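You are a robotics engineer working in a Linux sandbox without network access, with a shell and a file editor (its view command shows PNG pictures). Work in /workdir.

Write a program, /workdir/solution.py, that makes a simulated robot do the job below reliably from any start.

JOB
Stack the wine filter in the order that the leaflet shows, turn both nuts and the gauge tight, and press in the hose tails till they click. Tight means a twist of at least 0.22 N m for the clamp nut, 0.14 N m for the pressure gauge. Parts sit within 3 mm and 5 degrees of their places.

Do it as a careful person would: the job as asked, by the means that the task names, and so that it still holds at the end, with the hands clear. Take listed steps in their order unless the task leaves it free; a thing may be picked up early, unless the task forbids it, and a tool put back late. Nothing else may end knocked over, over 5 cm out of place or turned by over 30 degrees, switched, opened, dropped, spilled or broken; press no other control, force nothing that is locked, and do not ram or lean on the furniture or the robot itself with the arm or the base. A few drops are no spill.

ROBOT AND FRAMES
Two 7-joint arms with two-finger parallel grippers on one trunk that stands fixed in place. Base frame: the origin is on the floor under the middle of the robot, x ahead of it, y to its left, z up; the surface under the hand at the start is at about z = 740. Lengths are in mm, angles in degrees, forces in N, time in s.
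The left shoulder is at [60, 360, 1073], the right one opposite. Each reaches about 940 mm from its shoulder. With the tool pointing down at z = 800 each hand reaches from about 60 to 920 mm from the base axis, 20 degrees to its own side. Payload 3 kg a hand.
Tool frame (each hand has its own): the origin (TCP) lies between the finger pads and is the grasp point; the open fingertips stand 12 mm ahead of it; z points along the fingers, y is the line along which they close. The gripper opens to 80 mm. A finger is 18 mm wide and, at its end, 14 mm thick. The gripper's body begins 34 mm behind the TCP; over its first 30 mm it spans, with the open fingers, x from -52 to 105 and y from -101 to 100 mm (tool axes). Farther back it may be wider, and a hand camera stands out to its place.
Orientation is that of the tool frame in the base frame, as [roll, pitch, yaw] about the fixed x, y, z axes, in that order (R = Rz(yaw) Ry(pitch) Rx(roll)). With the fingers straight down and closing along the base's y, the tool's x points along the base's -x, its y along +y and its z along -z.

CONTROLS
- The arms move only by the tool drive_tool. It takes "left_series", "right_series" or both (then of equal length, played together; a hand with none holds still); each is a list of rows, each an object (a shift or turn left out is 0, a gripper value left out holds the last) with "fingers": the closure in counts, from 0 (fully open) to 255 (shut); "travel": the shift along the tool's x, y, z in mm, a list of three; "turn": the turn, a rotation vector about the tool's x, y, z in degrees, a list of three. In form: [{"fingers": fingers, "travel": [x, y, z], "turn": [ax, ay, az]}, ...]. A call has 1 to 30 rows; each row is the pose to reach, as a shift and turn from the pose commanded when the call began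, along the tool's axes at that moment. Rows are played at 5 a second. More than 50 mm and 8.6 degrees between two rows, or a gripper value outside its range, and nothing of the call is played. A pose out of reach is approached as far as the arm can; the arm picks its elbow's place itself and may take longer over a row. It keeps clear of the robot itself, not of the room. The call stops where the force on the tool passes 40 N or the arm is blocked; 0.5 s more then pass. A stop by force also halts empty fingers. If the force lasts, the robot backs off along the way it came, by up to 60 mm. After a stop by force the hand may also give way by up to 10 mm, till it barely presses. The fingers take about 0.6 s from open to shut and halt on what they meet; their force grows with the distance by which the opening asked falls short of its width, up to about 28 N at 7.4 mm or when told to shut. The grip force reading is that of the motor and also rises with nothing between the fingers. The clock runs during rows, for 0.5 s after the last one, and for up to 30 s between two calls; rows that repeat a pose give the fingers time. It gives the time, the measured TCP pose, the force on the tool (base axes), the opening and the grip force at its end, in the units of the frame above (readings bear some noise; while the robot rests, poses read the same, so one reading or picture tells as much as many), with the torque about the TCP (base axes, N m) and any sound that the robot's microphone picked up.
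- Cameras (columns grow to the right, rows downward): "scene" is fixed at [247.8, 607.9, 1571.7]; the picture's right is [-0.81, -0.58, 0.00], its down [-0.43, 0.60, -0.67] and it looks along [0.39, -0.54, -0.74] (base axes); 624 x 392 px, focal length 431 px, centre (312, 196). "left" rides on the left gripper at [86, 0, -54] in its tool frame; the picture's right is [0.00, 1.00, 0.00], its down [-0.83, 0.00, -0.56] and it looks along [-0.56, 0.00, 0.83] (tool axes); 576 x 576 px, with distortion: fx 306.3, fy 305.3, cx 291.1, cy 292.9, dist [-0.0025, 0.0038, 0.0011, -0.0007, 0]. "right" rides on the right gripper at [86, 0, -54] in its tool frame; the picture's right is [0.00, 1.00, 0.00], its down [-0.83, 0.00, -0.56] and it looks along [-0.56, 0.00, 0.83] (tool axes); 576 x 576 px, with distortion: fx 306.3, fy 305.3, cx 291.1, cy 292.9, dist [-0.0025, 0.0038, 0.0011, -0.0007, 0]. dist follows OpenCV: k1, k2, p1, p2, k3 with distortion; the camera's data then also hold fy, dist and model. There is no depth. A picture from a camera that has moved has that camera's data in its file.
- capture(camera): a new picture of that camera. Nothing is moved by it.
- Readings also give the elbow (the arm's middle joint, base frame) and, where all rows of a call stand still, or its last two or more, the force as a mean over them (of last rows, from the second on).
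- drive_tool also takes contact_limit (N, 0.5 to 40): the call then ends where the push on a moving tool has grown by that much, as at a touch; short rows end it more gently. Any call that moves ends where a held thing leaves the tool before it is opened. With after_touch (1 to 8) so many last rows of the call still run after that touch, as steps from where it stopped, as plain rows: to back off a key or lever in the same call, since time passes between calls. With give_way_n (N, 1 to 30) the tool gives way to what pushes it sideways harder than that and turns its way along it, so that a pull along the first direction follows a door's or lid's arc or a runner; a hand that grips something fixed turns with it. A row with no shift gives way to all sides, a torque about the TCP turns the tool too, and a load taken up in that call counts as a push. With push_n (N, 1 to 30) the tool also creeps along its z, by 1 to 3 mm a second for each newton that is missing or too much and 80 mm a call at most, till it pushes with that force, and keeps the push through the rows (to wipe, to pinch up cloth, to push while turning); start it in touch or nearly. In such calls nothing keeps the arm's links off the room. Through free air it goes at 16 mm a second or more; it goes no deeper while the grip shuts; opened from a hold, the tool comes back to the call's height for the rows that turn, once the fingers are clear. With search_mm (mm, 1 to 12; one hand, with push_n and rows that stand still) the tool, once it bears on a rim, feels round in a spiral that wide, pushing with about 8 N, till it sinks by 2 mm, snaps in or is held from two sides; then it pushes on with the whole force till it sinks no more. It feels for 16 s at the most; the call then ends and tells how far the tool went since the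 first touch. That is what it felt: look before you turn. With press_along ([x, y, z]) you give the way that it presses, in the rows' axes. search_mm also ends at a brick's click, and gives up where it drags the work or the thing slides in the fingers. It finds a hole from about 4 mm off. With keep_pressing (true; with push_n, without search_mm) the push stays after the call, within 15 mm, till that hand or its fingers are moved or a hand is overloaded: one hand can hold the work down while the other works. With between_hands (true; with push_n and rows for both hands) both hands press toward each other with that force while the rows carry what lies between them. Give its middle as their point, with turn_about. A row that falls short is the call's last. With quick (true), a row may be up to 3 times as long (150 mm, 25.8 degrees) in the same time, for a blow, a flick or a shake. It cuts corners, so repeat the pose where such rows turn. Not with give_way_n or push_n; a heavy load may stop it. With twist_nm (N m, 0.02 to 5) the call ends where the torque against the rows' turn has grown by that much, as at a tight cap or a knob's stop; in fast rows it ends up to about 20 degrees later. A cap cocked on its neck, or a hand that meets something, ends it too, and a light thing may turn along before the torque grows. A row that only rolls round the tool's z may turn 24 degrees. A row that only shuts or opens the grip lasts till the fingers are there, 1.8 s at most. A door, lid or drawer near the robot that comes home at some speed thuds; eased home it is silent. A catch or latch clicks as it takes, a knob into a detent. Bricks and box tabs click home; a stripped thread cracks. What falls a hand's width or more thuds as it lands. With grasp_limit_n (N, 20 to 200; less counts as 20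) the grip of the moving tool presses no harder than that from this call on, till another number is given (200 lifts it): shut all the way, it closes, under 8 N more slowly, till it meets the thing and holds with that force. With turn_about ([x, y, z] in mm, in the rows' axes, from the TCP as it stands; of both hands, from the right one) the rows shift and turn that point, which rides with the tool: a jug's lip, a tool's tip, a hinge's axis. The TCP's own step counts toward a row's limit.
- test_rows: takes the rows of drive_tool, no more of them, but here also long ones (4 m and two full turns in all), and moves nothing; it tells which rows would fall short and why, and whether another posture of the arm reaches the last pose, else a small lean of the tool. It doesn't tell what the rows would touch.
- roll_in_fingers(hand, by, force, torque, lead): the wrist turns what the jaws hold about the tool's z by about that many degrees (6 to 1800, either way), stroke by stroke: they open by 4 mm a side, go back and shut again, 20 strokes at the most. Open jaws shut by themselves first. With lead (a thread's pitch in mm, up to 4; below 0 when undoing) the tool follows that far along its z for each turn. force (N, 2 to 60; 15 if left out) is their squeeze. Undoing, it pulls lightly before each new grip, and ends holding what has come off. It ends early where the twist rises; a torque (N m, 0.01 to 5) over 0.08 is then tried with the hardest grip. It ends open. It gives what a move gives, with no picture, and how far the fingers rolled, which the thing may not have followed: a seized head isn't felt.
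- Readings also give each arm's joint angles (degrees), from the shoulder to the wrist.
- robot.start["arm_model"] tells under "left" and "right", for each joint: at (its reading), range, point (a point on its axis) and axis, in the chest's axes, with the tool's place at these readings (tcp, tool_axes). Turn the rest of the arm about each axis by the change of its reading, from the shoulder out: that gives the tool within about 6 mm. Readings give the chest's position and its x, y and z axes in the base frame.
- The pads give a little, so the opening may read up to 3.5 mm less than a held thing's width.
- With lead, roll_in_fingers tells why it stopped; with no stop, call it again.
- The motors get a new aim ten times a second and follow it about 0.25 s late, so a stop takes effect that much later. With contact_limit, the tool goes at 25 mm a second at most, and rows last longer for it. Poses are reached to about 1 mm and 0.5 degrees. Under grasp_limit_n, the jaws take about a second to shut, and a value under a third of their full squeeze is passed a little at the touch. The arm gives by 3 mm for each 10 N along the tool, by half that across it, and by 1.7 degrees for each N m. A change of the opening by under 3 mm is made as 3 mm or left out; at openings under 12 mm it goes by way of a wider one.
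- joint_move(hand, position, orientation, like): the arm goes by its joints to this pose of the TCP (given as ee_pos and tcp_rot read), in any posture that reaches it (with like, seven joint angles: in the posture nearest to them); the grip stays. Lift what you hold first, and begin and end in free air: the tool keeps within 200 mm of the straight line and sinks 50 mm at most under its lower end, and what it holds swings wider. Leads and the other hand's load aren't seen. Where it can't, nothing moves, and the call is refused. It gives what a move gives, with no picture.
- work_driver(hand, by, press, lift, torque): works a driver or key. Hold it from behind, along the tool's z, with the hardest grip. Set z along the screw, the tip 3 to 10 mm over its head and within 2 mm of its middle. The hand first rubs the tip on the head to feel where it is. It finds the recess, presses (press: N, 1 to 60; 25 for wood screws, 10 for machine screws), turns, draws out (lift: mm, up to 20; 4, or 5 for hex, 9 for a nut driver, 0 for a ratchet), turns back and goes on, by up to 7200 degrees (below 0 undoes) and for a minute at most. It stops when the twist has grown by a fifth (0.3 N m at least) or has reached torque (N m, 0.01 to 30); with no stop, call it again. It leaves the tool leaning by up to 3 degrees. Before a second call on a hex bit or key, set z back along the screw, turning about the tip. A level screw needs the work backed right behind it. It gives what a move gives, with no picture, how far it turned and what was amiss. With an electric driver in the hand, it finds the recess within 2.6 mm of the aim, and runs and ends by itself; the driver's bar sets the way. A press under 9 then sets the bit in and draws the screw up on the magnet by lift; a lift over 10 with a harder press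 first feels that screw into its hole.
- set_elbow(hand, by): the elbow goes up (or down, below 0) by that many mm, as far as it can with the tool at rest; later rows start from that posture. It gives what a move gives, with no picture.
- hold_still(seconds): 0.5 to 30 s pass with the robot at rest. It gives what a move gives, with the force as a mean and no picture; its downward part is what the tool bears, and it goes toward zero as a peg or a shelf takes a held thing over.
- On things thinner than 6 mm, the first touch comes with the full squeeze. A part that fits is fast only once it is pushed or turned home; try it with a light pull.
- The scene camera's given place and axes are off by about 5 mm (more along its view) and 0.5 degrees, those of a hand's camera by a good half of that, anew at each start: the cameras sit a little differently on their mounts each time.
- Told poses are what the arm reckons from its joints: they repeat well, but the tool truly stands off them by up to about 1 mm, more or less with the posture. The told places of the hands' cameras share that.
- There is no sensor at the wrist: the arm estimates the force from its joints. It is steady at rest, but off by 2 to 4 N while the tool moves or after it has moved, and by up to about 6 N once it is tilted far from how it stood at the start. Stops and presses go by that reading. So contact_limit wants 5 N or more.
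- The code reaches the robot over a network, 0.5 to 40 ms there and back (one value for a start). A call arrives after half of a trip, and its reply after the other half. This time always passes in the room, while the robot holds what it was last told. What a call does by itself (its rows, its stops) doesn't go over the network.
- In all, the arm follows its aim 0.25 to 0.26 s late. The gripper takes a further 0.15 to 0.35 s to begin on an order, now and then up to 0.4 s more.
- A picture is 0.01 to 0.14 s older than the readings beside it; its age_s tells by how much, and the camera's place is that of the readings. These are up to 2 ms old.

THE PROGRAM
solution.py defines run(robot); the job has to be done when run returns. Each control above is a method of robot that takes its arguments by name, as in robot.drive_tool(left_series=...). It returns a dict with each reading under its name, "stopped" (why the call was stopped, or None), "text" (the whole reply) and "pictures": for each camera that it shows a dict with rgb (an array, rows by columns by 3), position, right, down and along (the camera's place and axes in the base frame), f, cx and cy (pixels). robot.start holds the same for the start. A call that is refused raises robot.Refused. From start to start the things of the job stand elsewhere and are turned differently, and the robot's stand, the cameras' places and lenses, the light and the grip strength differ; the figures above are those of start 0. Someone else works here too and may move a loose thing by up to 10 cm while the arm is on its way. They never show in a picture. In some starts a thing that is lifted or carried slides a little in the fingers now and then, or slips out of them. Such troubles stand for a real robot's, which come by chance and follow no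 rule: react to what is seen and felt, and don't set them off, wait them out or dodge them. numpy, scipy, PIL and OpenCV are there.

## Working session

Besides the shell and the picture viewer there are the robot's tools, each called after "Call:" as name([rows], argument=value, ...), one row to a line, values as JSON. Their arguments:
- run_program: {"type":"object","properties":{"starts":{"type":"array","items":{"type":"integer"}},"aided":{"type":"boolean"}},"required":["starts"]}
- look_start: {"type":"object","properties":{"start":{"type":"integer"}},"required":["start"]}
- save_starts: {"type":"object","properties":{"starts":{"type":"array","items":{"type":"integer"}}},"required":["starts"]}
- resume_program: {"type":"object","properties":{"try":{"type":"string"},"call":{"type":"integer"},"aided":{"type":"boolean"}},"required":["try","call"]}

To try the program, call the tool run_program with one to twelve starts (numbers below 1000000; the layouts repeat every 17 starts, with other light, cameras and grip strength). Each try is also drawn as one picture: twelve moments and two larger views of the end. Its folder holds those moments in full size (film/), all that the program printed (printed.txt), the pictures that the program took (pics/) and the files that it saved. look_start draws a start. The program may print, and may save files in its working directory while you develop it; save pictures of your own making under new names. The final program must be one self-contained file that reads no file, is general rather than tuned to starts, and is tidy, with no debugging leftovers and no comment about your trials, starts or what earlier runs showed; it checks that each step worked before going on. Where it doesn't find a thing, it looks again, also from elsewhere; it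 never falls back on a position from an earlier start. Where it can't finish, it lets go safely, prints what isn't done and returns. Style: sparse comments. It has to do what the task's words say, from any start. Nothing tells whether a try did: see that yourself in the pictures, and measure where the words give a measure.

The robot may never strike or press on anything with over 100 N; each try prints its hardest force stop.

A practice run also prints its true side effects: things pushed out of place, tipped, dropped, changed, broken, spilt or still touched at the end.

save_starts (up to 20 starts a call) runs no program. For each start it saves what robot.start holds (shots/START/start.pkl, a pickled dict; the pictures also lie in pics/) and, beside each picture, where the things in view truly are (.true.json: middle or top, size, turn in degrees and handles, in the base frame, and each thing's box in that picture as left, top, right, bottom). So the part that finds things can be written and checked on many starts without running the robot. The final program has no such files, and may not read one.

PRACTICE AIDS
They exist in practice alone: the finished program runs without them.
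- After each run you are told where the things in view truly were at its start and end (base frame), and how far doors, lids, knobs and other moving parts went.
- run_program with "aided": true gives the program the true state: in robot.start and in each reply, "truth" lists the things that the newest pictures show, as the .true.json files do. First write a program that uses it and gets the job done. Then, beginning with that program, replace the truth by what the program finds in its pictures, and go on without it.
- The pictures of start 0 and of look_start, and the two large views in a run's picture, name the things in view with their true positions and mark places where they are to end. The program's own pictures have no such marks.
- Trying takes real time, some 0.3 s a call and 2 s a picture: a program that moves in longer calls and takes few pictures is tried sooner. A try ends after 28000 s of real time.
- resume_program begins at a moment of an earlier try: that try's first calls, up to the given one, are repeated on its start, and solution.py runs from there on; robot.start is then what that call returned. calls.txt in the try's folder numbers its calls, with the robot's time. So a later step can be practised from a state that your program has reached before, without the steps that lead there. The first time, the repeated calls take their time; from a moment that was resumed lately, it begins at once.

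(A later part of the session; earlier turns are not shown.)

Call:
run_program(starts=[138,139,141,142,143,144,145,147,148,149,150,151])

```text
start 138: the program ran to its end; ended at 133 s after 74 calls; force stops 0; side effects: none; picture: runs/024_start138/film.png
truly, at the start (base frame, mm): white filter disc middle [601.0, -185.0, 759.0], turned -90.0 degrees; blue filter plate middle [709.0, 541.0, 747.0], turned 162.0 degrees; white filter disc middle [664.0, -150.0, 759.0], turned -90.0 degrees; yellow filter plate middle [783.0, 137.0, 747.0], turned 64.0 degrees; black filter disc middle [601.0, -255.0, 759.0], turned -90.0 degrees; blue filter plate middle [578.0, 340.0, 747.0], turned -158.0 degrees; brown filter disc middle [601.0, -115.0, 759.0], turned -90.0 degrees; yellow filter plate middle [613.0, 692.0, 747.0], turned 172.0 degrees; brown filter disc middle [664.0, -220.0, 759.0], turned -90.0 degrees; head plate middle [597.0, -18.0, 753.0], turned -161.0 degrees; spacer middle [489.0, -251.0, 748.0], turned -34.0 degrees; spacer middle [640.0, -372.0, 748.0], turned 55.0 degrees; clamp nut middle [743.0, -85.0, 755.0], turned 126.0 degrees; clamp nut middle [887.0, -151.0, 750.0], turned -43.0 degrees; pressure gauge middle [883.0, -78.0, 759.0], turned 101.0 degrees; red hose tail middle [778.0, -17.0, 751.0], turned 79.0 degrees
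truly, at the end (base frame, mm): white filter disc middle [437.0, 40.0, 742.0], turned -37.0 degrees; blue filter plate middle [709.0, 541.0, 747.0], turned 162.0 degrees; white filter disc middle [664.0, -150.0, 759.0], turned -90.0 degrees; yellow filter plate middle [783.0, 137.0, 747.0], turned 64.0 degrees; black filter disc middle [601.0, -255.0, 759.0], turned -90.0 degrees; blue filter plate middle [578.0, 340.0, 747.0], turned -158.0 degrees; brown filter disc middle [601.0, -115.0, 759.0], turned -90.0 degrees; yellow filter plate middle [613.0, 692.0, 747.0], turned 172.0 degrees; brown filter disc middle [664.0, -220.0, 759.0], turned -90.0 degrees; head plate middle [597.0, -18.0, 753.0], turned -161.0 degrees; spacer middle [489.0, -251.0, 748.0], turned -34.0 degrees; spacer middle [640.0, -372.0, 748.0], turned 55.0 degrees; clamp nut middle [743.0, -85.0, 755.0], turned 126.0 degrees; clamp nut middle [887.0, -151.0, 750.0], turned -43.0 degrees; pressure gauge middle [883.0, -78.0, 759.0], turned 101.0 degrees; red hose tail middle [778.0, -17.0, 751.0], turned 79.0 degrees
File "solution.py", line 1737, in run
    self.persist(self.fit, 12)
    ~~~~~~~~~~~~^^^^^^^^^^^^^^
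  File "solution.py", line 1723, in persist
    return step()
  File "solution.py", line 1682, in fit
    found = self.find_on_seat(self.put_on())
                              ~~~~~~~~~~~^^
  File "solution.py", line 1569, in put_on
    tool = self.insert(tool)
  File "solution.py", line 1517, in insert
    tool = self.aim(tool)
  File "solution.py", line 1502, in aim
    if crowding(load.arm, shifted(load.tool_for(tool, goal.T), 2.5 * UP), load.width, world.obstacles()) == np.inf:
                                                      ^^^^^^
AttributeError: 'Goal' object has no attribute 'T'

Not done: white disc, blue plate, white disc, yellow plate, black disc, blue plate, brown disc, yellow plate, brown disc, head plate, spacer, spacer, nut, nut, gauge, red tail, green tail

start 139: the program ran to its end; ended at 135 s after 75 calls; force stops 0; side effects: none; picture: runs/024_start139/film.png
truly, at the start (base frame, mm): white filter disc middle [551.0, -235.0, 759.0], turned -90.0 degrees; blue filter plate middle [686.0, 463.0, 747.0], turned 1.0 degrees; white filter disc middle [621.0, -193.0, 759.0], turned -94.0 degrees; yellow filter plate middle [436.0, 287.0, 747.0], turned -103.0 degrees; black filter disc middle [551.0, -305.0, 759.0], turned -90.0 degrees; blue filter plate middle [626.0, 292.0, 747.0], turned -27.0 degrees; brown filter disc middle [555.0, -163.0, 759.0], turned -86.0 degrees; yellow filter plate middle [768.0, 616.0, 747.0], turned -148.0 degrees; brown filter disc middle [621.0, -267.0, 759.0], turned -92.0 degrees; head plate middle [554.0, -52.0, 753.0], turned -8.0 degrees; spacer middle [718.0, 4.0, 748.0], turned 41.0 degrees; spacer middle [331.0, -75.0, 748.0], turned -62.0 degrees; clamp nut middle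 [839.0, -131.0, 750.0], turned 106.0 degrees; clamp nut middle [447.0, -287.0, 750.0], turned 65.0 degrees; pressure gauge middle [684.0, -350.0, 759.0], turned 1.0 degrees; red hose tail middle [850.0, -278.0, 751.0], turned -137.0 degrees
truly, at the end (base frame, mm): white filter disc middle [401.0, 39.0, 742.0], turned -82.0 degrees; blue filter plate middle [686.0, 463.0, 747.0], turned 1.0 degrees; white filter disc middle [621.0, -193.0, 759.0], turned -94.0 degrees; yellow filter plate middle [436.0, 287.0, 747.0], turned -103.0 degrees; black filter disc middle [551.0, -305.0, 759.0], turned -90.0 degrees; blue filter plate middle [626.0, 292.0, 747.0], turned -27.0 degrees; brown filter disc middle [555.0, -163.0, 759.0], turned -86.0 degrees; yellow filter plate middle [768.0, 616.0, 747.0], turned -148.0 degrees; brown filter disc middle [621.0, -267.0, 759.0], turned -92.0 degrees; head plate middle [554.0, -52.0, 753.0], turned -8.0 degrees; spacer middle [718.0, 4.0, 748.0], turned 41.0 degrees; spacer middle [331.0, -75.0, 748.0], turned -62.0 degrees; clamp nut middle [839.0, -131.0, 750.0], turned 106.0 degrees; clamp nut middle [447.0, -287.0, 750.0], turned 65.0 degrees; pressure gauge middle [684.0, -350.0, 759.0], turned 1.0 degrees; red hose tail middle [850.0, -278.0, 751.0], turned -137.0 degrees
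File "solution.py", line 1737, in run
    self.persist(self.fit, 12)
    ~~~~~~~~~~~~^^^^^^^^^^^^^^
  File "solution.py", line 1723, in persist
    return step()
  File "solution.py", line 1682, in fit
    found = self.find_on_seat(self.put_on())
                              ~~~~~~~~~~~^^
  File "solution.py", line 1569, in put_on
    tool = self.insert(tool)
  File "solution.py", line 1517, in insert
    tool = self.aim(tool)
  File "solution.py", line 1502, in aim
    if crowding(load.arm, shifted(load.tool_for(tool, goal.T), 2.5 * UP), load.width, world.obstacles()) == np.inf:
                                                      ^^^^^^
AttributeError: 'Goal' object has no attribute 'T'

Not done: white disc, blue plate, white disc, yellow plate, black disc, blue plate, brown disc, yellow plate, brown disc, head plate, spacer, spacer, nut, nut, gauge, red tail, green tail

start 141: the program ran to its end; ended at 171 s after 111 calls; force stops 0; side effects: none; picture: runs/024_start141/film.png
truly, at the start (base frame, mm): white filter disc middle [600.0, -181.0, 759.0], turned -93.0 degrees; blue filter plate middle [654.0, 489.0, 747.0], turned -19.0 degrees; white filter disc middle [664.0, -150.0, 759.0], turned -90.0 degrees; yellow filter plate middle [806.0, 280.0, 747.0], turned -77.0 degrees; black filter disc middle [594.0, -251.0, 759.0], turned -90.0 degrees; blue filter plate middle [516.0, 356.0, 747.0], turned -15.0 degrees; brown filter disc middle [601.0, -115.0, 759.0], turned -90.0 degrees; yellow filter plate middle [711.0, 698.0, 747.0], turned 35.0 degrees; brown filter disc middle [667.0, -227.0, 759.0], turned -94.0 degrees; head plate middle [788.0, 80.0, 753.0], turned -116.0 degrees; spacer middle [433.0, 25.0, 748.0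], turned -19.0 degrees; spacer middle [735.0, -285.0, 753.0], turned 59.0 degrees; clamp nut middle [928.0, -207.0, 750.0], turned 62.0 degrees; clamp nut middle [829.0, -44.0, 750.0], turned 76.0 degrees; pressure gauge middle [840.0, -118.0, 759.0], turned -172.0 degrees; red hose tail middle [484.0, -194.0, 751.0], turned -31.0 degrees
truly, at the end (base frame, mm): white filter disc middle [600.0, -181.0, 759.0], turned -93.0 degrees; blue filter plate middle [654.0, 489.0, 747.0], turned -19.0 degrees; white filter disc middle [664.0, -150.0, 759.0], turned -90.0 degrees; yellow filter plate middle [806.0, 280.0, 747.0], turned -77.0 degrees; black filter disc middle [594.0, -251.0, 759.0], turned -90.0 degrees; blue filter plate middle [516.0, 356.0, 747.0], turned -15.0 degrees; brown filter disc middle [601.0, -115.0, 759.0], turned -90.0 degrees; yellow filter plate middle [711.0, 698.0, 747.0], turned 35.0 degrees; brown filter disc middle [667.0, -227.0, 759.0], turned -94.0 degrees; head plate middle [788.0, 80.0, 753.0], turned -116.0 degrees; spacer middle [433.0, 25.0, 748.0], turned -19.0 degrees; spacer middle [735.0, -285.0, 753.0], turned 59.0 degrees; clamp nut middle [928.0, -207.0, 750.0], turned 62.0 degrees; clamp nut middle [829.0, -44.0, 750.0], turned 76.0 degrees; pressure gauge middle [840.0, -118.0, 759.0], turned -172.0 degrees; red hose tail middle [484.0, -194.0, 751.0], turned -31.0 degrees
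the filter's base moved while it was being measured; looking again
the filter's base moved while it was being measured; looking again
the filter's base moved while it was being measured; giving up
Not done: white disc, blue plate, white disc, yellow plate, black disc, blue plate, brown disc, yellow plate, brown disc, head plate, spacer, spacer, nut, nut, gauge, red tail, green tail

start 142: the program ran to its end; ended at 122 s after 73 calls; force stops 0; side effects: none; picture: runs/024_start142/film.png
truly, at the start (base frame, mm): white filter disc middle [551.0, -335.0, 759.0], turned -90.0 degrees; blue filter plate middle [502.0, 363.0, 747.0], turned 172.0 degrees; white filter disc middle [614.0, -300.0, 759.0], turned -90.0 degrees; yellow filter plate middle [536.0, 207.0, 747.0], turned -3.0 degrees; black filter disc middle [551.0, -405.0, 759.0], turned -90.0 degrees; blue filter plate middle [697.0, 310.0, 747.0], turned 74.0 degrees; brown filter disc middle [551.0, -265.0, 759.0], turned -90.0 degrees; yellow filter plate middle [571.0, 524.0, 747.0], turned 72.0 degrees; brown filter disc middle [618.0, -376.0, 759.0], turned -82.0 degrees; head plate middle [600.0, -159.0, 753.0], turned 8.0 degrees; spacer middle [745.0, -464.0, 748.0], turned 176.0 degrees; spacer middle [495.0, -548.0, 748.0], turned -114.0 degrees; clamp nut middle [445.0, -349.0, 750.0], turned 58.0 degrees; clamp nut middle [832.0, -307.0, 750.0], turned -168.0 degrees; pressure gauge middle [721.0, -291.0, 764.0], turned -80.0 degrees; red hose tail middle [716.0, 37.0, 751.0], turned 3.0 degrees
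truly, at the end (base frame, mm): white filter disc middle [551.0, -335.0, 759.0], turned -90.0 degrees; blue filter plate middle [502.0, 363.0, 747.0], turned 172.0 degrees; white filter disc middle [398.0, -2.0, 742.0], turned -82.0 degrees; yellow filter plate middle [536.0, 207.0, 747.0], turned -3.0 degrees; black filter disc middle [551.0, -405.0, 759.0], turned -90.0 degrees; blue filter plate middle [697.0, 310.0, 747.0], turned 74.0 degrees; brown filter disc middle [551.0, -265.0, 759.0], turned -90.0 degrees; yellow filter plate middle [571.0, 524.0, 747.0], turned 72.0 degrees; brown filter disc middle [618.0, -376.0, 759.0], turned -82.0 degrees; head plate middle [600.0, -159.0, 753.0], turned 8.0 degrees; spacer middle [745.0, -464.0, 748.0], turned 176.0 degrees; spacer middle [495.0, -548.0, 748.0], turned -114.0 degrees; clamp nut middle [445.0, -349.0, 750.0], turned 58.0 degrees; clamp nut middle [832.0, -307.0, 750.0], turned -168.0 degrees; pressure gauge middle [721.0, -291.0, 764.0], turned -80.0 degrees; red hose tail middle [716.0, 37.0, 751.0], turned 3.0 degrees
File "solution.py", line 1737, in run
    self.persist(self.fit, 12)
    ~~~~~~~~~~~~^^^^^^^^^^^^^^
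  File "solution.py", line 1723, in persist
    return step()
  File "solution.py", line 1682, in fit
    found = self.find_on_seat(self.put_on())
                              ~~~~~~~~~~~^^
  File "solution.py", line 1569, in put_on
    tool = self.insert(tool)
  File "solution.py", line 1517, in insert
    tool = self.aim(tool)
  File "solution.py", line 1502, in aim
    if crowding(load.arm, shifted(load.tool_for(tool, goal.T), 2.5 * UP), load.width, world.obstacles()) == np.inf:
                                                      ^^^^^^
AttributeError: 'Goal' object has no attribute 'T'

Not done: white disc, blue plate, white disc, yellow plate, black disc, blue plate, brown disc, yellow plate, brown disc, head plate, spacer, spacer, nut, nut, gauge, red tail, green tail

start 143: the program ran to its end; ended at 131 s after 74 calls; force stops 0; side effects: none; picture: runs/024_start143/film.png
truly, at the start (base frame, mm): white filter disc middle [551.0, -385.0, 759.0], turned -90.0 degrees; blue filter plate middle [698.0, 234.0, 747.0], turned -32.0 degrees; white filter disc middle [614.0, -350.0, 759.0], turned -90.0 degrees; yellow filter plate middle [657.0, 122.0, 747.0], turned 0.0 degrees; black filter disc middle [547.0, -456.0, 759.0], turned -89.0 degrees; blue filter plate middle [387.0, 56.0, 747.0], turned 75.0 degrees; brown filter disc middle [547.0, -318.0, 759.0], turned -93.0 degrees; yellow filter plate middle [503.0, 363.0, 747.0], turned -18.0 degrees; brown filter disc middle [622.0, -429.0, 759.0], turned -92.0 degrees; head plate middle [718.0, -76.0, 753.0], turned -101.0 degrees; spacer middle [844.0, -350.0, 748.0], turned 124.0 degrees; spacer middle [441.0, -248.0, 748.0], turned 82.0 degrees; clamp nut middle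 [717.0, -209.0, 750.0], turned -8.0 degrees; clamp nut middle [397.0, -473.0, 750.0], turned -135.0 degrees; pressure gauge middle [591.0, -196.0, 759.0], turned -25.0 degrees; red hose tail middle [654.0, -517.0, 751.0], turned 170.0 degrees
truly, at the end (base frame, mm): white filter disc middle [551.0, -385.0, 759.0], turned -90.0 degrees; blue filter plate middle [698.0, 234.0, 747.0], turned -32.0 degrees; white filter disc middle [398.0, -121.0, 742.0], turned -83.0 degrees; yellow filter plate middle [657.0, 122.0, 747.0], turned 0.0 degrees; black filter disc middle [547.0, -456.0, 759.0], turned -89.0 degrees; blue filter plate middle [387.0, 56.0, 747.0], turned 75.0 degrees; brown filter disc middle [547.0, -318.0, 759.0], turned -93.0 degrees; yellow filter plate middle [503.0, 363.0, 747.0], turned -18.0 degrees; brown filter disc middle [622.0, -429.0, 759.0], turned -92.0 degrees; head plate middle [718.0, -76.0, 753.0], turned -101.0 degrees; spacer middle [844.0, -350.0, 748.0], turned 124.0 degrees; spacer middle [441.0, -248.0, 748.0], turned 82.0 degrees; clamp nut middle [717.0, -209.0, 750.0], turned -8.0 degrees; clamp nut middle [397.0, -473.0, 750.0], turned -135.0 degrees; pressure gauge middle [591.0, -196.0, 759.0], turned -25.0 degrees; red hose tail middle [654.0, -517.0, 751.0], turned 170.0 degrees
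File "solution.py", line 1737, in run
    self.persist(self.fit, 12)
    ~~~~~~~~~~~~^^^^^^^^^^^^^^
  File "solution.py", line 1723, in persist
    return step()
  File "solution.py", line 1682, in fit
    found = self.find_on_seat(self.put_on())
                              ~~~~~~~~~~~^^
  File "solution.py", line 1569, in put_on
    tool = self.insert(tool)
  File "solution.py", line 1517, in insert
    tool = self.aim(tool)
  File "solution.py", line 1502, in aim
    if crowding(load.arm, shifted(load.tool_for(tool, goal.T), 2.5 * UP), load.width, world.obstacles()) == np.inf:
                                                      ^^^^^^
AttributeError: 'Goal' object has no attribute 'T'

Not done: white disc, blue plate, white disc, yellow plate, black disc, blue plate, brown disc, yellow plate, brown disc, head plate, spacer, spacer, nut, nut, gauge, red tail, green tail

start 144: the program ran to its end; ended at 134 s after 74 calls; force stops 0; side effects: none; picture: runs/024_start144/film.png
truly, at the start (base frame, mm): white filter disc middle [551.0, -185.0, 759.0], turned -90.0 degrees; blue filter plate middle [756.0, 532.0, 747.0], turned 0.0 degrees; white filter disc middle [614.0, -150.0, 759.0], turned -90.0 degrees; yellow filter plate middle [663.0, 320.0, 747.0], turned 6.0 degrees; black filter disc middle [551.0, -255.0, 759.0], turned -90.0 degrees; blue filter plate middle [681.0, 426.0, 747.0], turned -8.0 degrees; brown filter disc middle [548.0, -112.0, 759.0], turned -92.0 degrees; yellow filter plate middle [604.0, 692.0, 747.0], turned 168.0 degrees; brown filter disc middle [614.0, -220.0, 759.0], turned -90.0 degrees; head plate middle [431.0, 128.0, 753.0], turned 106.0 degrees; spacer middle [788.0, -55.0, 748.0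], turned 175.0 degrees; spacer middle [534.0, -8.0, 748.0], turned -135.0 degrees; clamp nut middle [832.0, -239.0, 750.0], turned 98.0 degrees; clamp nut middle [431.0, 0.0, 750.0], turned -100.0 degrees; pressure gauge middle [728.0, 82.0, 759.0], turned -88.0 degrees; red hose tail middle [640.0, -71.0, 751.0], turned 21.0 degrees
truly, at the end (base frame, mm): white filter disc middle [551.0, -185.0, 759.0], turned -90.0 degrees; blue filter plate middle [756.0, 532.0, 747.0], turned 0.0 degrees; white filter disc middle [400.0, -121.0, 742.0], turned -7.0 degrees; yellow filter plate middle [663.0, 320.0, 747.0], turned 6.0 degrees; black filter disc middle [551.0, -255.0, 759.0], turned -90.0 degrees; blue filter plate middle [681.0, 426.0, 747.0], turned -8.0 degrees; brown filter disc middle [548.0, -112.0, 759.0], turned -92.0 degrees; yellow filter plate middle [604.0, 692.0, 747.0], turned 168.0 degrees; brown filter disc middle [614.0, -220.0, 759.0], turned -90.0 degrees; head plate middle [431.0, 128.0, 753.0], turned 106.0 degrees; spacer middle [788.0, -55.0, 748.0], turned 175.0 degrees; spacer middle [534.0, -8.0, 748.0], turned -135.0 degrees; clamp nut middle [832.0, -239.0, 750.0], turned 98.0 degrees; clamp nut middle [431.0, 0.0, 750.0], turned -100.0 degrees; pressure gauge middle [728.0, 82.0, 759.0], turned -88.0 degrees; red hose tail middle [640.0, -71.0, 751.0], turned 21.0 degrees
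File "solution.py", line 1737, in run
    self.persist(self.fit, 12)
    ~~~~~~~~~~~~^^^^^^^^^^^^^^
  File "solution.py", line 1723, in persist
    return step()
  File "solution.py", line 1682, in fit
    found = self.find_on_seat(self.put_on())
                              ~~~~~~~~~~~^^
  File "solution.py", line 1569, in put_on
    tool = self.insert(tool)
  File "solution.py", line 1517, in insert
    tool = self.aim(tool)
  File "solution.py", line 1502, in aim
    if crowding(load.arm, shifted(load.tool_for(tool, goal.T), 2.5 * UP), load.width, world.obstacles()) == np.inf:
                                                      ^^^^^^
AttributeError: 'Goal' object has no attribute 'T'

Not done: white disc, blue plate, white disc, yellow plate, black disc, blue plate, brown disc, yellow plate, brown disc, head plate, spacer, spacer, nut, nut, gauge, red tail, green tail

start 145: the program ran to its end; ended at 124 s after 72 calls; force stops 0; side effects: none; picture: runs/024_start145/film.png
truly, at the start (base frame, mm): white filter disc middle [595.0, -287.0, 759.0], turned -90.0 degrees; blue filter plate middle [648.0, 382.0, 747.0], turned -5.0 degrees; white filter disc middle [670.0, -252.0, 759.0], turned -96.0 degrees; yellow filter plate middle [684.0, 200.0, 747.0], turned -176.0 degrees; black filter disc middle [601.0, -355.0, 759.0], turned -90.0 degrees; blue filter plate middle [674.0, 282.0, 747.0], turned -3.0 degrees; brown filter disc middle [601.0, -215.0, 759.0], turned -90.0 degrees; yellow filter plate middle [667.0, 579.0, 747.0], turned -143.0 degrees; brown filter disc middle [664.0, -320.0, 759.0], turned -90.0 degrees; head plate middle [547.0, -137.0, 753.0], turned -180.0 degrees; spacer middle [742.0, -69.0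, 748.0], turned 126.0 degrees; spacer middle [864.0, -227.0, 748.0], turned -6.0 degrees; clamp nut middle [414.0, -79.0, 750.0], turned 71.0 degrees; clamp nut middle [678.0, -416.0, 750.0], turned 81.0 degrees; pressure gauge middle [749.0, -453.0, 759.0], turned 168.0 degrees; red hose tail middle [940.0, -272.0, 751.0], turned -57.0 degrees
truly, at the end (base frame, mm): white filter disc middle [595.0, -287.0, 759.0], turned -90.0 degrees; blue filter plate middle [648.0, 382.0, 747.0], turned -5.0 degrees; white filter disc middle [439.0, 79.0, 742.0], turned 167.0 degrees; yellow filter plate middle [684.0, 200.0, 747.0], turned -176.0 degrees; black filter disc middle [601.0, -355.0, 759.0], turned -90.0 degrees; blue filter plate middle [674.0, 282.0, 747.0], turned -3.0 degrees; brown filter disc middle [601.0, -215.0, 759.0], turned -90.0 degrees; yellow filter plate middle [667.0, 579.0, 747.0], turned -143.0 degrees; brown filter disc middle [664.0, -320.0, 759.0], turned -90.0 degrees; head plate middle [547.0, -137.0, 753.0], turned -180.0 degrees; spacer middle [742.0, -69.0, 748.0], turned 126.0 degrees; spacer middle [864.0, -227.0, 748.0], turned -6.0 degrees; clamp nut middle [414.0, -79.0, 750.0], turned 71.0 degrees; clamp nut middle [678.0, -416.0, 750.0], turned 81.0 degrees; pressure gauge middle [749.0, -453.0, 759.0], turned 168.0 degrees; red hose tail middle [940.0, -272.0, 751.0], turned -57.0 degrees
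File "solution.py", line 1737, in run
    self.persist(self.fit, 12)
    ~~~~~~~~~~~~^^^^^^^^^^^^^^
  File "solution.py", line 1723, in persist
    return step()
  File "solution.py", line 1682, in fit
    found = self.find_on_seat(self.put_on())
                              ~~~~~~~~~~~^^
  File "solution.py", line 1569, in put_on
    tool = self.insert(tool)
  File "solution.py", line 1517, in insert
    tool = self.aim(tool)
  File "solution.py", line 1502, in aim
    if crowding(load.arm, shifted(load.tool_for(tool, goal.T), 2.5 * UP), load.width, world.obstacles()) == np.inf:
                                                      ^^^^^^
AttributeError: 'Goal' object has no attribute 'T'

Not done: white disc, blue plate, white disc, yellow plate, black disc, blue plate, brown disc, yellow plate, brown disc, head plate, spacer, spacer, nut, nut, gauge, red tail, green tail

start 147: the program ran to its end; ended at 126 s after 73 calls; force stops 0; side effects: none; picture: runs/024_start147/film.png
truly, at the start (base frame, mm): white filter disc middle [551.0, -185.0, 759.0], turned -90.0 degrees; blue filter plate middle [824.0, 492.0, 747.0], turned 1.0 degrees; white filter disc middle [614.0, -150.0, 759.0], turned -90.0 degrees; yellow filter plate middle [727.0, 299.0, 747.0], turned -179.0 degrees; black filter disc middle [551.0, -255.0, 759.0], turned -90.0 degrees; blue filter plate middle [538.0, 439.0, 747.0], turned -1.0 degrees; brown filter disc middle [549.0, -115.0, 759.0], turned -89.0 degrees; yellow filter plate middle [574.0, 667.0, 747.0], turned -70.0 degrees; brown filter disc middle [614.0, -220.0, 759.0], turned -90.0 degrees; head plate middle [381.0, 12.0, 753.0], turned -94.0 degrees; spacer middle [810.0, -354.0, 748.0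], turned 47.0 degrees; spacer middle [521.0, -24.0, 748.0], turned 31.0 degrees; clamp nut middle [890.0, -171.0, 750.0], turned -53.0 degrees; clamp nut middle [826.0, -279.0, 750.0], turned -26.0 degrees; pressure gauge middle [547.0, -345.0, 759.0], turned 69.0 degrees; red hose tail middle [632.0, -351.0, 751.0], turned -78.0 degrees
truly, at the end (base frame, mm): white filter disc middle [551.0, -185.0, 759.0], turned -90.0 degrees; blue filter plate middle [824.0, 492.0, 747.0], turned 1.0 degrees; white filter disc middle [398.0, -199.0, 742.0], turned -38.0 degrees; yellow filter plate middle [727.0, 299.0, 747.0], turned -179.0 degrees; black filter disc middle [551.0, -255.0, 759.0], turned -90.0 degrees; blue filter plate middle [538.0, 439.0, 747.0], turned -1.0 degrees; brown filter disc middle [549.0, -115.0, 759.0], turned -89.0 degrees; yellow filter plate middle [574.0, 667.0, 747.0], turned -70.0 degrees; brown filter disc middle [614.0, -220.0, 759.0], turned -90.0 degrees; head plate middle [381.0, 12.0, 753.0], turned -94.0 degrees; spacer middle [810.0, -354.0, 748.0], turned 47.0 degrees; clamp nut middle [826.0, -279.0, 750.0], turned -26.0 degrees; pressure gauge middle [547.0, -345.0, 759.0], turned 69.0 degrees; red hose tail middle [632.0, -351.0, 751.0], turned -78.0 degrees; green hose tail middle [706.0, 110.0, 751.0], turned -35.0 degrees
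File "solution.py", line 1737, in run
    self.persist(self.fit, 12)
    ~~~~~~~~~~~~^^^^^^^^^^^^^^
  File "solution.py", line 1723, in persist
    return step()
  File "solution.py", line 1682, in fit
    found = self.find_on_seat(self.put_on())
                              ~~~~~~~~~~~^^
  File "solution.py", line 1569, in put_on
    tool = self.insert(tool)
  File "solution.py", line 1517, in insert
    tool = self.aim(tool)
  File "solution.py", line 1502, in aim
    if crowding(load.arm, shifted(load.tool_for(tool, goal.T), 2.5 * UP), load.width, world.obstacles()) == np.inf:
                                                      ^^^^^^
AttributeError: 'Goal' object has no attribute 'T'

Not done: white disc, blue plate, white disc, yellow plate, black disc, blue plate, brown disc, yellow plate, brown disc, head plate, spacer, spacer, nut, nut, gauge, red tail, green tail

start 148: the program ran to its end; ended at 132 s after 75 calls; force stops 1, the hardest at 40 N; side effects: none; picture: runs/024_start148/film.png
truly, at the start (base frame, mm): white filter disc middle [551.0, -235.0, 759.0], turned -90.0 degrees; blue filter plate middle [790.0, 528.0, 747.0], turned -150.0 degrees; white filter disc middle [616.0, -203.0, 759.0], turned -88.0 degrees; yellow filter plate middle [729.0, 212.0, 747.0], turned -94.0 degrees; black filter disc middle [548.0, -301.0, 759.0], turned -91.0 degrees; blue filter plate middle [591.0, 328.0, 747.0], turned -57.0 degrees; brown filter disc middle [544.0, -157.0, 759.0], turned -87.0 degrees; yellow filter plate middle [520.0, 567.0, 747.0], turned 55.0 degrees; brown filter disc middle [620.0, -272.0, 759.0], turned -87.0 degrees; head plate middle [417.0, -148.0, 753.0], turned -69.0 degrees; spacer middle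 [748.0, -396.0, 748.0], turned 118.0 degrees; spacer middle [566.0, -58.0, 748.0], turned 156.0 degrees; clamp nut middle [903.0, -246.0, 750.0], turned 168.0 degrees; clamp nut middle [838.0, -254.0, 750.0], turned 165.0 degrees; pressure gauge middle [613.0, -407.0, 759.0], turned -86.0 degrees; red hose tail middle [472.0, -361.0, 751.0], turned 174.0 degrees
truly, at the end (base frame, mm): white filter disc middle [551.0, -235.0, 759.0], turned -90.0 degrees; blue filter plate middle [790.0, 528.0, 747.0], turned -150.0 degrees; white filter disc middle [398.0, 38.0, 742.0], turned -125.0 degrees; yellow filter plate middle [729.0, 212.0, 747.0], turned -94.0 degrees; black filter disc middle [548.0, -301.0, 759.0], turned -91.0 degrees; blue filter plate middle [591.0, 328.0, 747.0], turned -57.0 degrees; brown filter disc middle [544.0, -157.0, 759.0], turned -87.0 degrees; yellow filter plate middle [520.0, 567.0, 747.0], turned 55.0 degrees; brown filter disc middle [620.0, -272.0, 759.0], turned -87.0 degrees; head plate middle [417.0, -148.0, 753.0], turned -69.0 degrees; spacer middle [748.0, -396.0, 748.0], turned 118.0 degrees; spacer middle [566.0, -58.0, 748.0], turned 156.0 degrees; clamp nut middle [903.0, -246.0, 750.0], turned 168.0 degrees; clamp nut middle [838.0, -254.0, 750.0], turned 165.0 degrees; pressure gauge middle [613.0, -407.0, 759.0], turned -86.0 degrees; red hose tail middle [472.0, -361.0, 751.0], turned 174.0 degrees
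File "solution.py", line 1737, in run
    self.persist(self.fit, 12)
    ~~~~~~~~~~~~^^^^^^^^^^^^^^
  File "solution.py", line 1723, in persist
    return step()
  File "solution.py", line 1682, in fit
    found = self.find_on_seat(self.put_on())
                              ~~~~~~~~~~~^^
  File "solution.py", line 1569, in put_on
    tool = self.insert(tool)
  File "solution.py", line 1517, in insert
    tool = self.aim(tool)
  File "solution.py", line 1502, in aim
    if crowding(load.arm, shifted(load.tool_for(tool, goal.T), 2.5 * UP), load.width, world.obstacles()) == np.inf:
                                                      ^^^^^^
AttributeError: 'Goal' object has no attribute 'T'

Not done: white disc, blue plate, white disc, yellow plate, black disc, blue plate, brown disc, yellow plate, brown disc, head plate, spacer, spacer, nut, nut, gauge, red tail, green tail

start 149: the program ran to its end; ended at 193 s after 116 calls; force stops 0; side effects: none; picture: runs/024_start149/film.png
truly, at the start (base frame, mm): white filter disc middle [551.0, -235.0, 759.0], turned -90.0 degrees; blue filter plate middle [658.0, 429.0, 747.0], turned -1.0 degrees; white filter disc middle [622.0, -196.0, 759.0], turned -95.0 degrees; yellow filter plate middle [597.0, 265.0, 747.0], turned -7.0 degrees; black filter disc middle [551.0, -305.0, 759.0], turned -90.0 degrees; blue filter plate middle [613.0, 351.0, 747.0], turned 2.0 degrees; brown filter disc middle [549.0, -172.0, 759.0], turned -90.0 degrees; yellow filter plate middle [543.0, 562.0, 747.0], turned 148.0 degrees; brown filter disc middle [614.0, -270.0, 759.0], turned -90.0 degrees; head plate middle [557.0, -58.0, 753.0], turned 3.0 degrees; spacer middle [650.0, -347.0, 751.0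], turned -112.0 degrees; spacer middle [458.0, -215.0, 748.0], turned -90.0 degrees; clamp nut middle [430.0, -67.0, 750.0], turned 157.0 degrees; clamp nut middle [591.0, -447.0, 750.0], turned -5.0 degrees; pressure gauge middle [828.0, -345.0, 759.0], turned 55.0 degrees; red hose tail middle [816.0, -82.0, 751.0], turned -27.0 degrees
truly, at the end (base frame, mm): white filter disc middle [551.0, -235.0, 759.0], turned -90.0 degrees; blue filter plate middle [658.0, 429.0, 747.0], turned -1.0 degrees; white filter disc middle [622.0, -196.0, 759.0], turned -95.0 degrees; yellow filter plate middle [597.0, 265.0, 747.0], turned -7.0 degrees; black filter disc middle [551.0, -305.0, 759.0], turned -90.0 degrees; blue filter plate middle [613.0, 351.0, 747.0], turned 2.0 degrees; brown filter disc middle [549.0, -172.0, 759.0], turned -90.0 degrees; yellow filter plate middle [543.0, 562.0, 747.0], turned 148.0 degrees; brown filter disc middle [614.0, -270.0, 759.0], turned -90.0 degrees; head plate middle [557.0, -58.0, 753.0], turned 3.0 degrees; spacer middle [650.0, -347.0, 751.0], turned -112.0 degrees; spacer middle [458.0, -215.0, 748.0], turned -90.0 degrees; clamp nut middle [430.0, -67.0, 750.0], turned 157.0 degrees; clamp nut middle [591.0, -447.0, 750.0], turned -5.0 degrees; pressure gauge middle [828.0, -345.0, 759.0], turned 55.0 degrees; red hose tail middle [816.0, -82.0, 751.0], turned -27.0 degrees
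the filter's base moved while it was being measured; looking again
the filter's base moved while it was being measured; looking again
the filter's base moved while it was being measured; giving up
Not done: white disc, blue plate, white disc, yellow plate, black disc, blue plate, brown disc, yellow plate, brown disc, head plate, spacer, spacer, nut, nut, gauge, red tail, green tail

start 150: the program ran to its end; ended at 124 s after 73 calls; force stops 0; side effects: none; picture: runs/024_start150/film.png
truly, at the start (base frame, mm): white filter disc middle [546.0, -130.0, 759.0], turned -95.0 degrees; blue filter plate middle [639.0, 552.0, 747.0], turned -3.0 degrees; white filter disc middle [614.0, -100.0, 759.0], turned -90.0 degrees; yellow filter plate middle [434.0, 191.0, 747.0], turned 100.0 degrees; black filter disc middle [551.0, -205.0, 759.0], turned -90.0 degrees; blue filter plate middle [692.0, 407.0, 747.0], turned -36.0 degrees; brown filter disc middle [551.0, -65.0, 759.0], turned -90.0 degrees; yellow filter plate middle [704.0, 717.0, 747.0], turned 75.0 degrees; brown filter disc middle [614.0, -170.0, 759.0], turned -90.0 degrees; head plate middle [585.0, 46.0, 753.0], turned -4.0 degrees; spacer middle [460.0, 41.0, 748.0], turned 122.0 degrees; spacer middle [378.0, -221.0, 748.0], turned 159.0 degrees; clamp nut middle [759.0, 147.0, 750.0], turned 149.0 degrees; clamp nut middle [655.0, -273.0, 750.0], turned -81.0 degrees; pressure gauge middle [758.0, -4.0, 759.0], turned -112.0 degrees; red hose tail middle [697.0, 44.0, 751.0], turned 100.0 degrees
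truly, at the end (base frame, mm): white filter disc middle [546.0, -130.0, 759.0], turned -95.0 degrees; blue filter plate middle [639.0, 552.0, 747.0], turned -3.0 degrees; white filter disc middle [399.0, -80.0, 742.0], turned -97.0 degrees; yellow filter plate middle [434.0, 191.0, 747.0], turned 100.0 degrees; black filter disc middle [551.0, -205.0, 759.0], turned -90.0 degrees; blue filter plate middle [692.0, 407.0, 747.0], turned -36.0 degrees; brown filter disc middle [551.0, -65.0, 759.0], turned -90.0 degrees; yellow filter plate middle [704.0, 717.0, 747.0], turned 75.0 degrees; brown filter disc middle [614.0, -170.0, 759.0], turned -90.0 degrees; head plate middle [585.0, 46.0, 753.0], turned -4.0 degrees; spacer middle [460.0, 41.0, 748.0], turned 122.0 degrees; spacer middle [378.0, -221.0, 748.0], turned 159.0 degrees; clamp nut middle [759.0, 147.0, 750.0], turned 149.0 degrees; clamp nut middle [655.0, -273.0, 750.0], turned -81.0 degrees; pressure gauge middle [758.0, -4.0, 759.0], turned -112.0 degrees
File "solution.py", line 1737, in run
    self.persist(self.fit, 12)
    ~~~~~~~~~~~~^^^^^^^^^^^^^^
  File "solution.py", line 1723, in persist
    return step()
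  File "solution.py", line 1682, in fit
    found = self.find_on_seat(self.put_on())
                              ~~~~~~~~~~~^^
  File "solution.py", line 1569, in put_on
    tool = self.insert(tool)
  File "solution.py", line 1517, in insert
    tool = self.aim(tool)
  File "solution.py", line 1502, in aim
    if crowding(load.arm, shifted(load.tool_for(tool, goal.T), 2.5 * UP), load.width, world.obstacles()) == np.inf:
                                                      ^^^^^^
AttributeError: 'Goal' object has no attribute 'T'

Not done: white disc, blue plate, white disc, yellow plate, black disc, blue plate, brown disc, yellow plate, brown disc, head plate, spacer, spacer, nut, nut, gauge, red tail, green tail

start 151: the program ran to its end; ended at 130 s after 73 calls; force stops 0; side effects: none; picture: runs/024_start151/film.png
truly, at the start (base frame, mm): white filter disc middle [551.0, -135.0, 759.0], turned -90.0 degrees; blue filter plate middle [551.0, 538.0, 747.0], turned 0.0 degrees; white filter disc middle [614.0, -100.0, 759.0], turned -90.0 degrees; yellow filter plate middle [414.0, 300.0, 747.0], turned -120.0 degrees; black filter disc middle [551.0, -205.0, 759.0], turned -90.0 degrees; blue filter plate middle [574.0, 391.0, 747.0], turned 31.0 degrees; brown filter disc middle [551.0, -65.0, 759.0], turned -90.0 degrees; yellow filter plate middle [447.0, 673.0, 747.0], turned 112.0 degrees; brown filter disc middle [614.0, -170.0, 759.0], turned -90.0 degrees; head plate middle [621.0, 34.0, 753.0], turned -3.0 degrees; spacer middle [481.0, 132.0, 748.0], turned -61.0 degrees; spacer middle [372.0, 145.0, 748.0], turned 147.0 degrees; clamp nut middle [813.0, -189.0, 750.0], turned -83.0 degrees; clamp nut middle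 [708.0, -299.0, 750.0], turned -122.0 degrees; pressure gauge middle [741.0, 219.0, 759.0], turned 79.0 degrees; red hose tail middle [737.0, 138.0, 751.0], turned -49.0 degrees
truly, at the end (base frame, mm): white filter disc middle [400.0, 1.0, 742.0], turned -38.0 degrees; blue filter plate middle [551.0, 538.0, 747.0], turned 0.0 degrees; white filter disc middle [614.0, -100.0, 759.0], turned -90.0 degrees; yellow filter plate middle [414.0, 300.0, 747.0], turned -120.0 degrees; black filter disc middle [551.0, -205.0, 759.0], turned -90.0 degrees; blue filter plate middle [574.0, 391.0, 747.0], turned 31.0 degrees; brown filter disc middle [551.0, -65.0, 759.0], turned -90.0 degrees; yellow filter plate middle [447.0, 673.0, 747.0], turned 112.0 degrees; brown filter disc middle [614.0, -170.0, 759.0], turned -90.0 degrees; head plate middle [621.0, 34.0, 753.0], turned -3.0 degrees; spacer middle [481.0, 132.0, 748.0], turned -61.0 degrees; spacer middle [372.0, 145.0, 748.0], turned 147.0 degrees; clamp nut middle [813.0, -189.0, 750.0], turned -83.0 degrees; clamp nut middle [708.0, -299.0, 750.0], turned -122.0 degrees; pressure gauge middle [741.0, 219.0, 759.0], turned 79.0 degrees; red hose tail middle [737.0, 138.0, 751.0], turned -49.0 degrees
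File "solution.py", line 1737, in run
    self.persist(self.fit, 12)
    ~~~~~~~~~~~~^^^^^^^^^^^^^^
  File "solution.py", line 1723, in persist
    return step()
  File "solution.py", line 1682, in fit
    found = self.find_on_seat(self.put_on())
                              ~~~~~~~~~~~^^
  File "solution.py", line 1569, in put_on
    tool = self.insert(tool)
  File "solution.py", line 1517, in insert
    tool = self.aim(tool)
  File "solution.py", line 1502, in aim
    if crowding(load.arm, shifted(load.tool_for(tool, goal.T), 2.5 * UP), load.width, world.obstacles()) == np.inf:
                                                      ^^^^^^
AttributeError: 'Goal' object has no attribute 'T'

Not done: white disc, blue plate, white disc, yellow plate, black disc, blue plate, brown disc, yellow plate, brown disc, head plate, spacer, spacer, nut, nut, gauge, red tail, green tail
```

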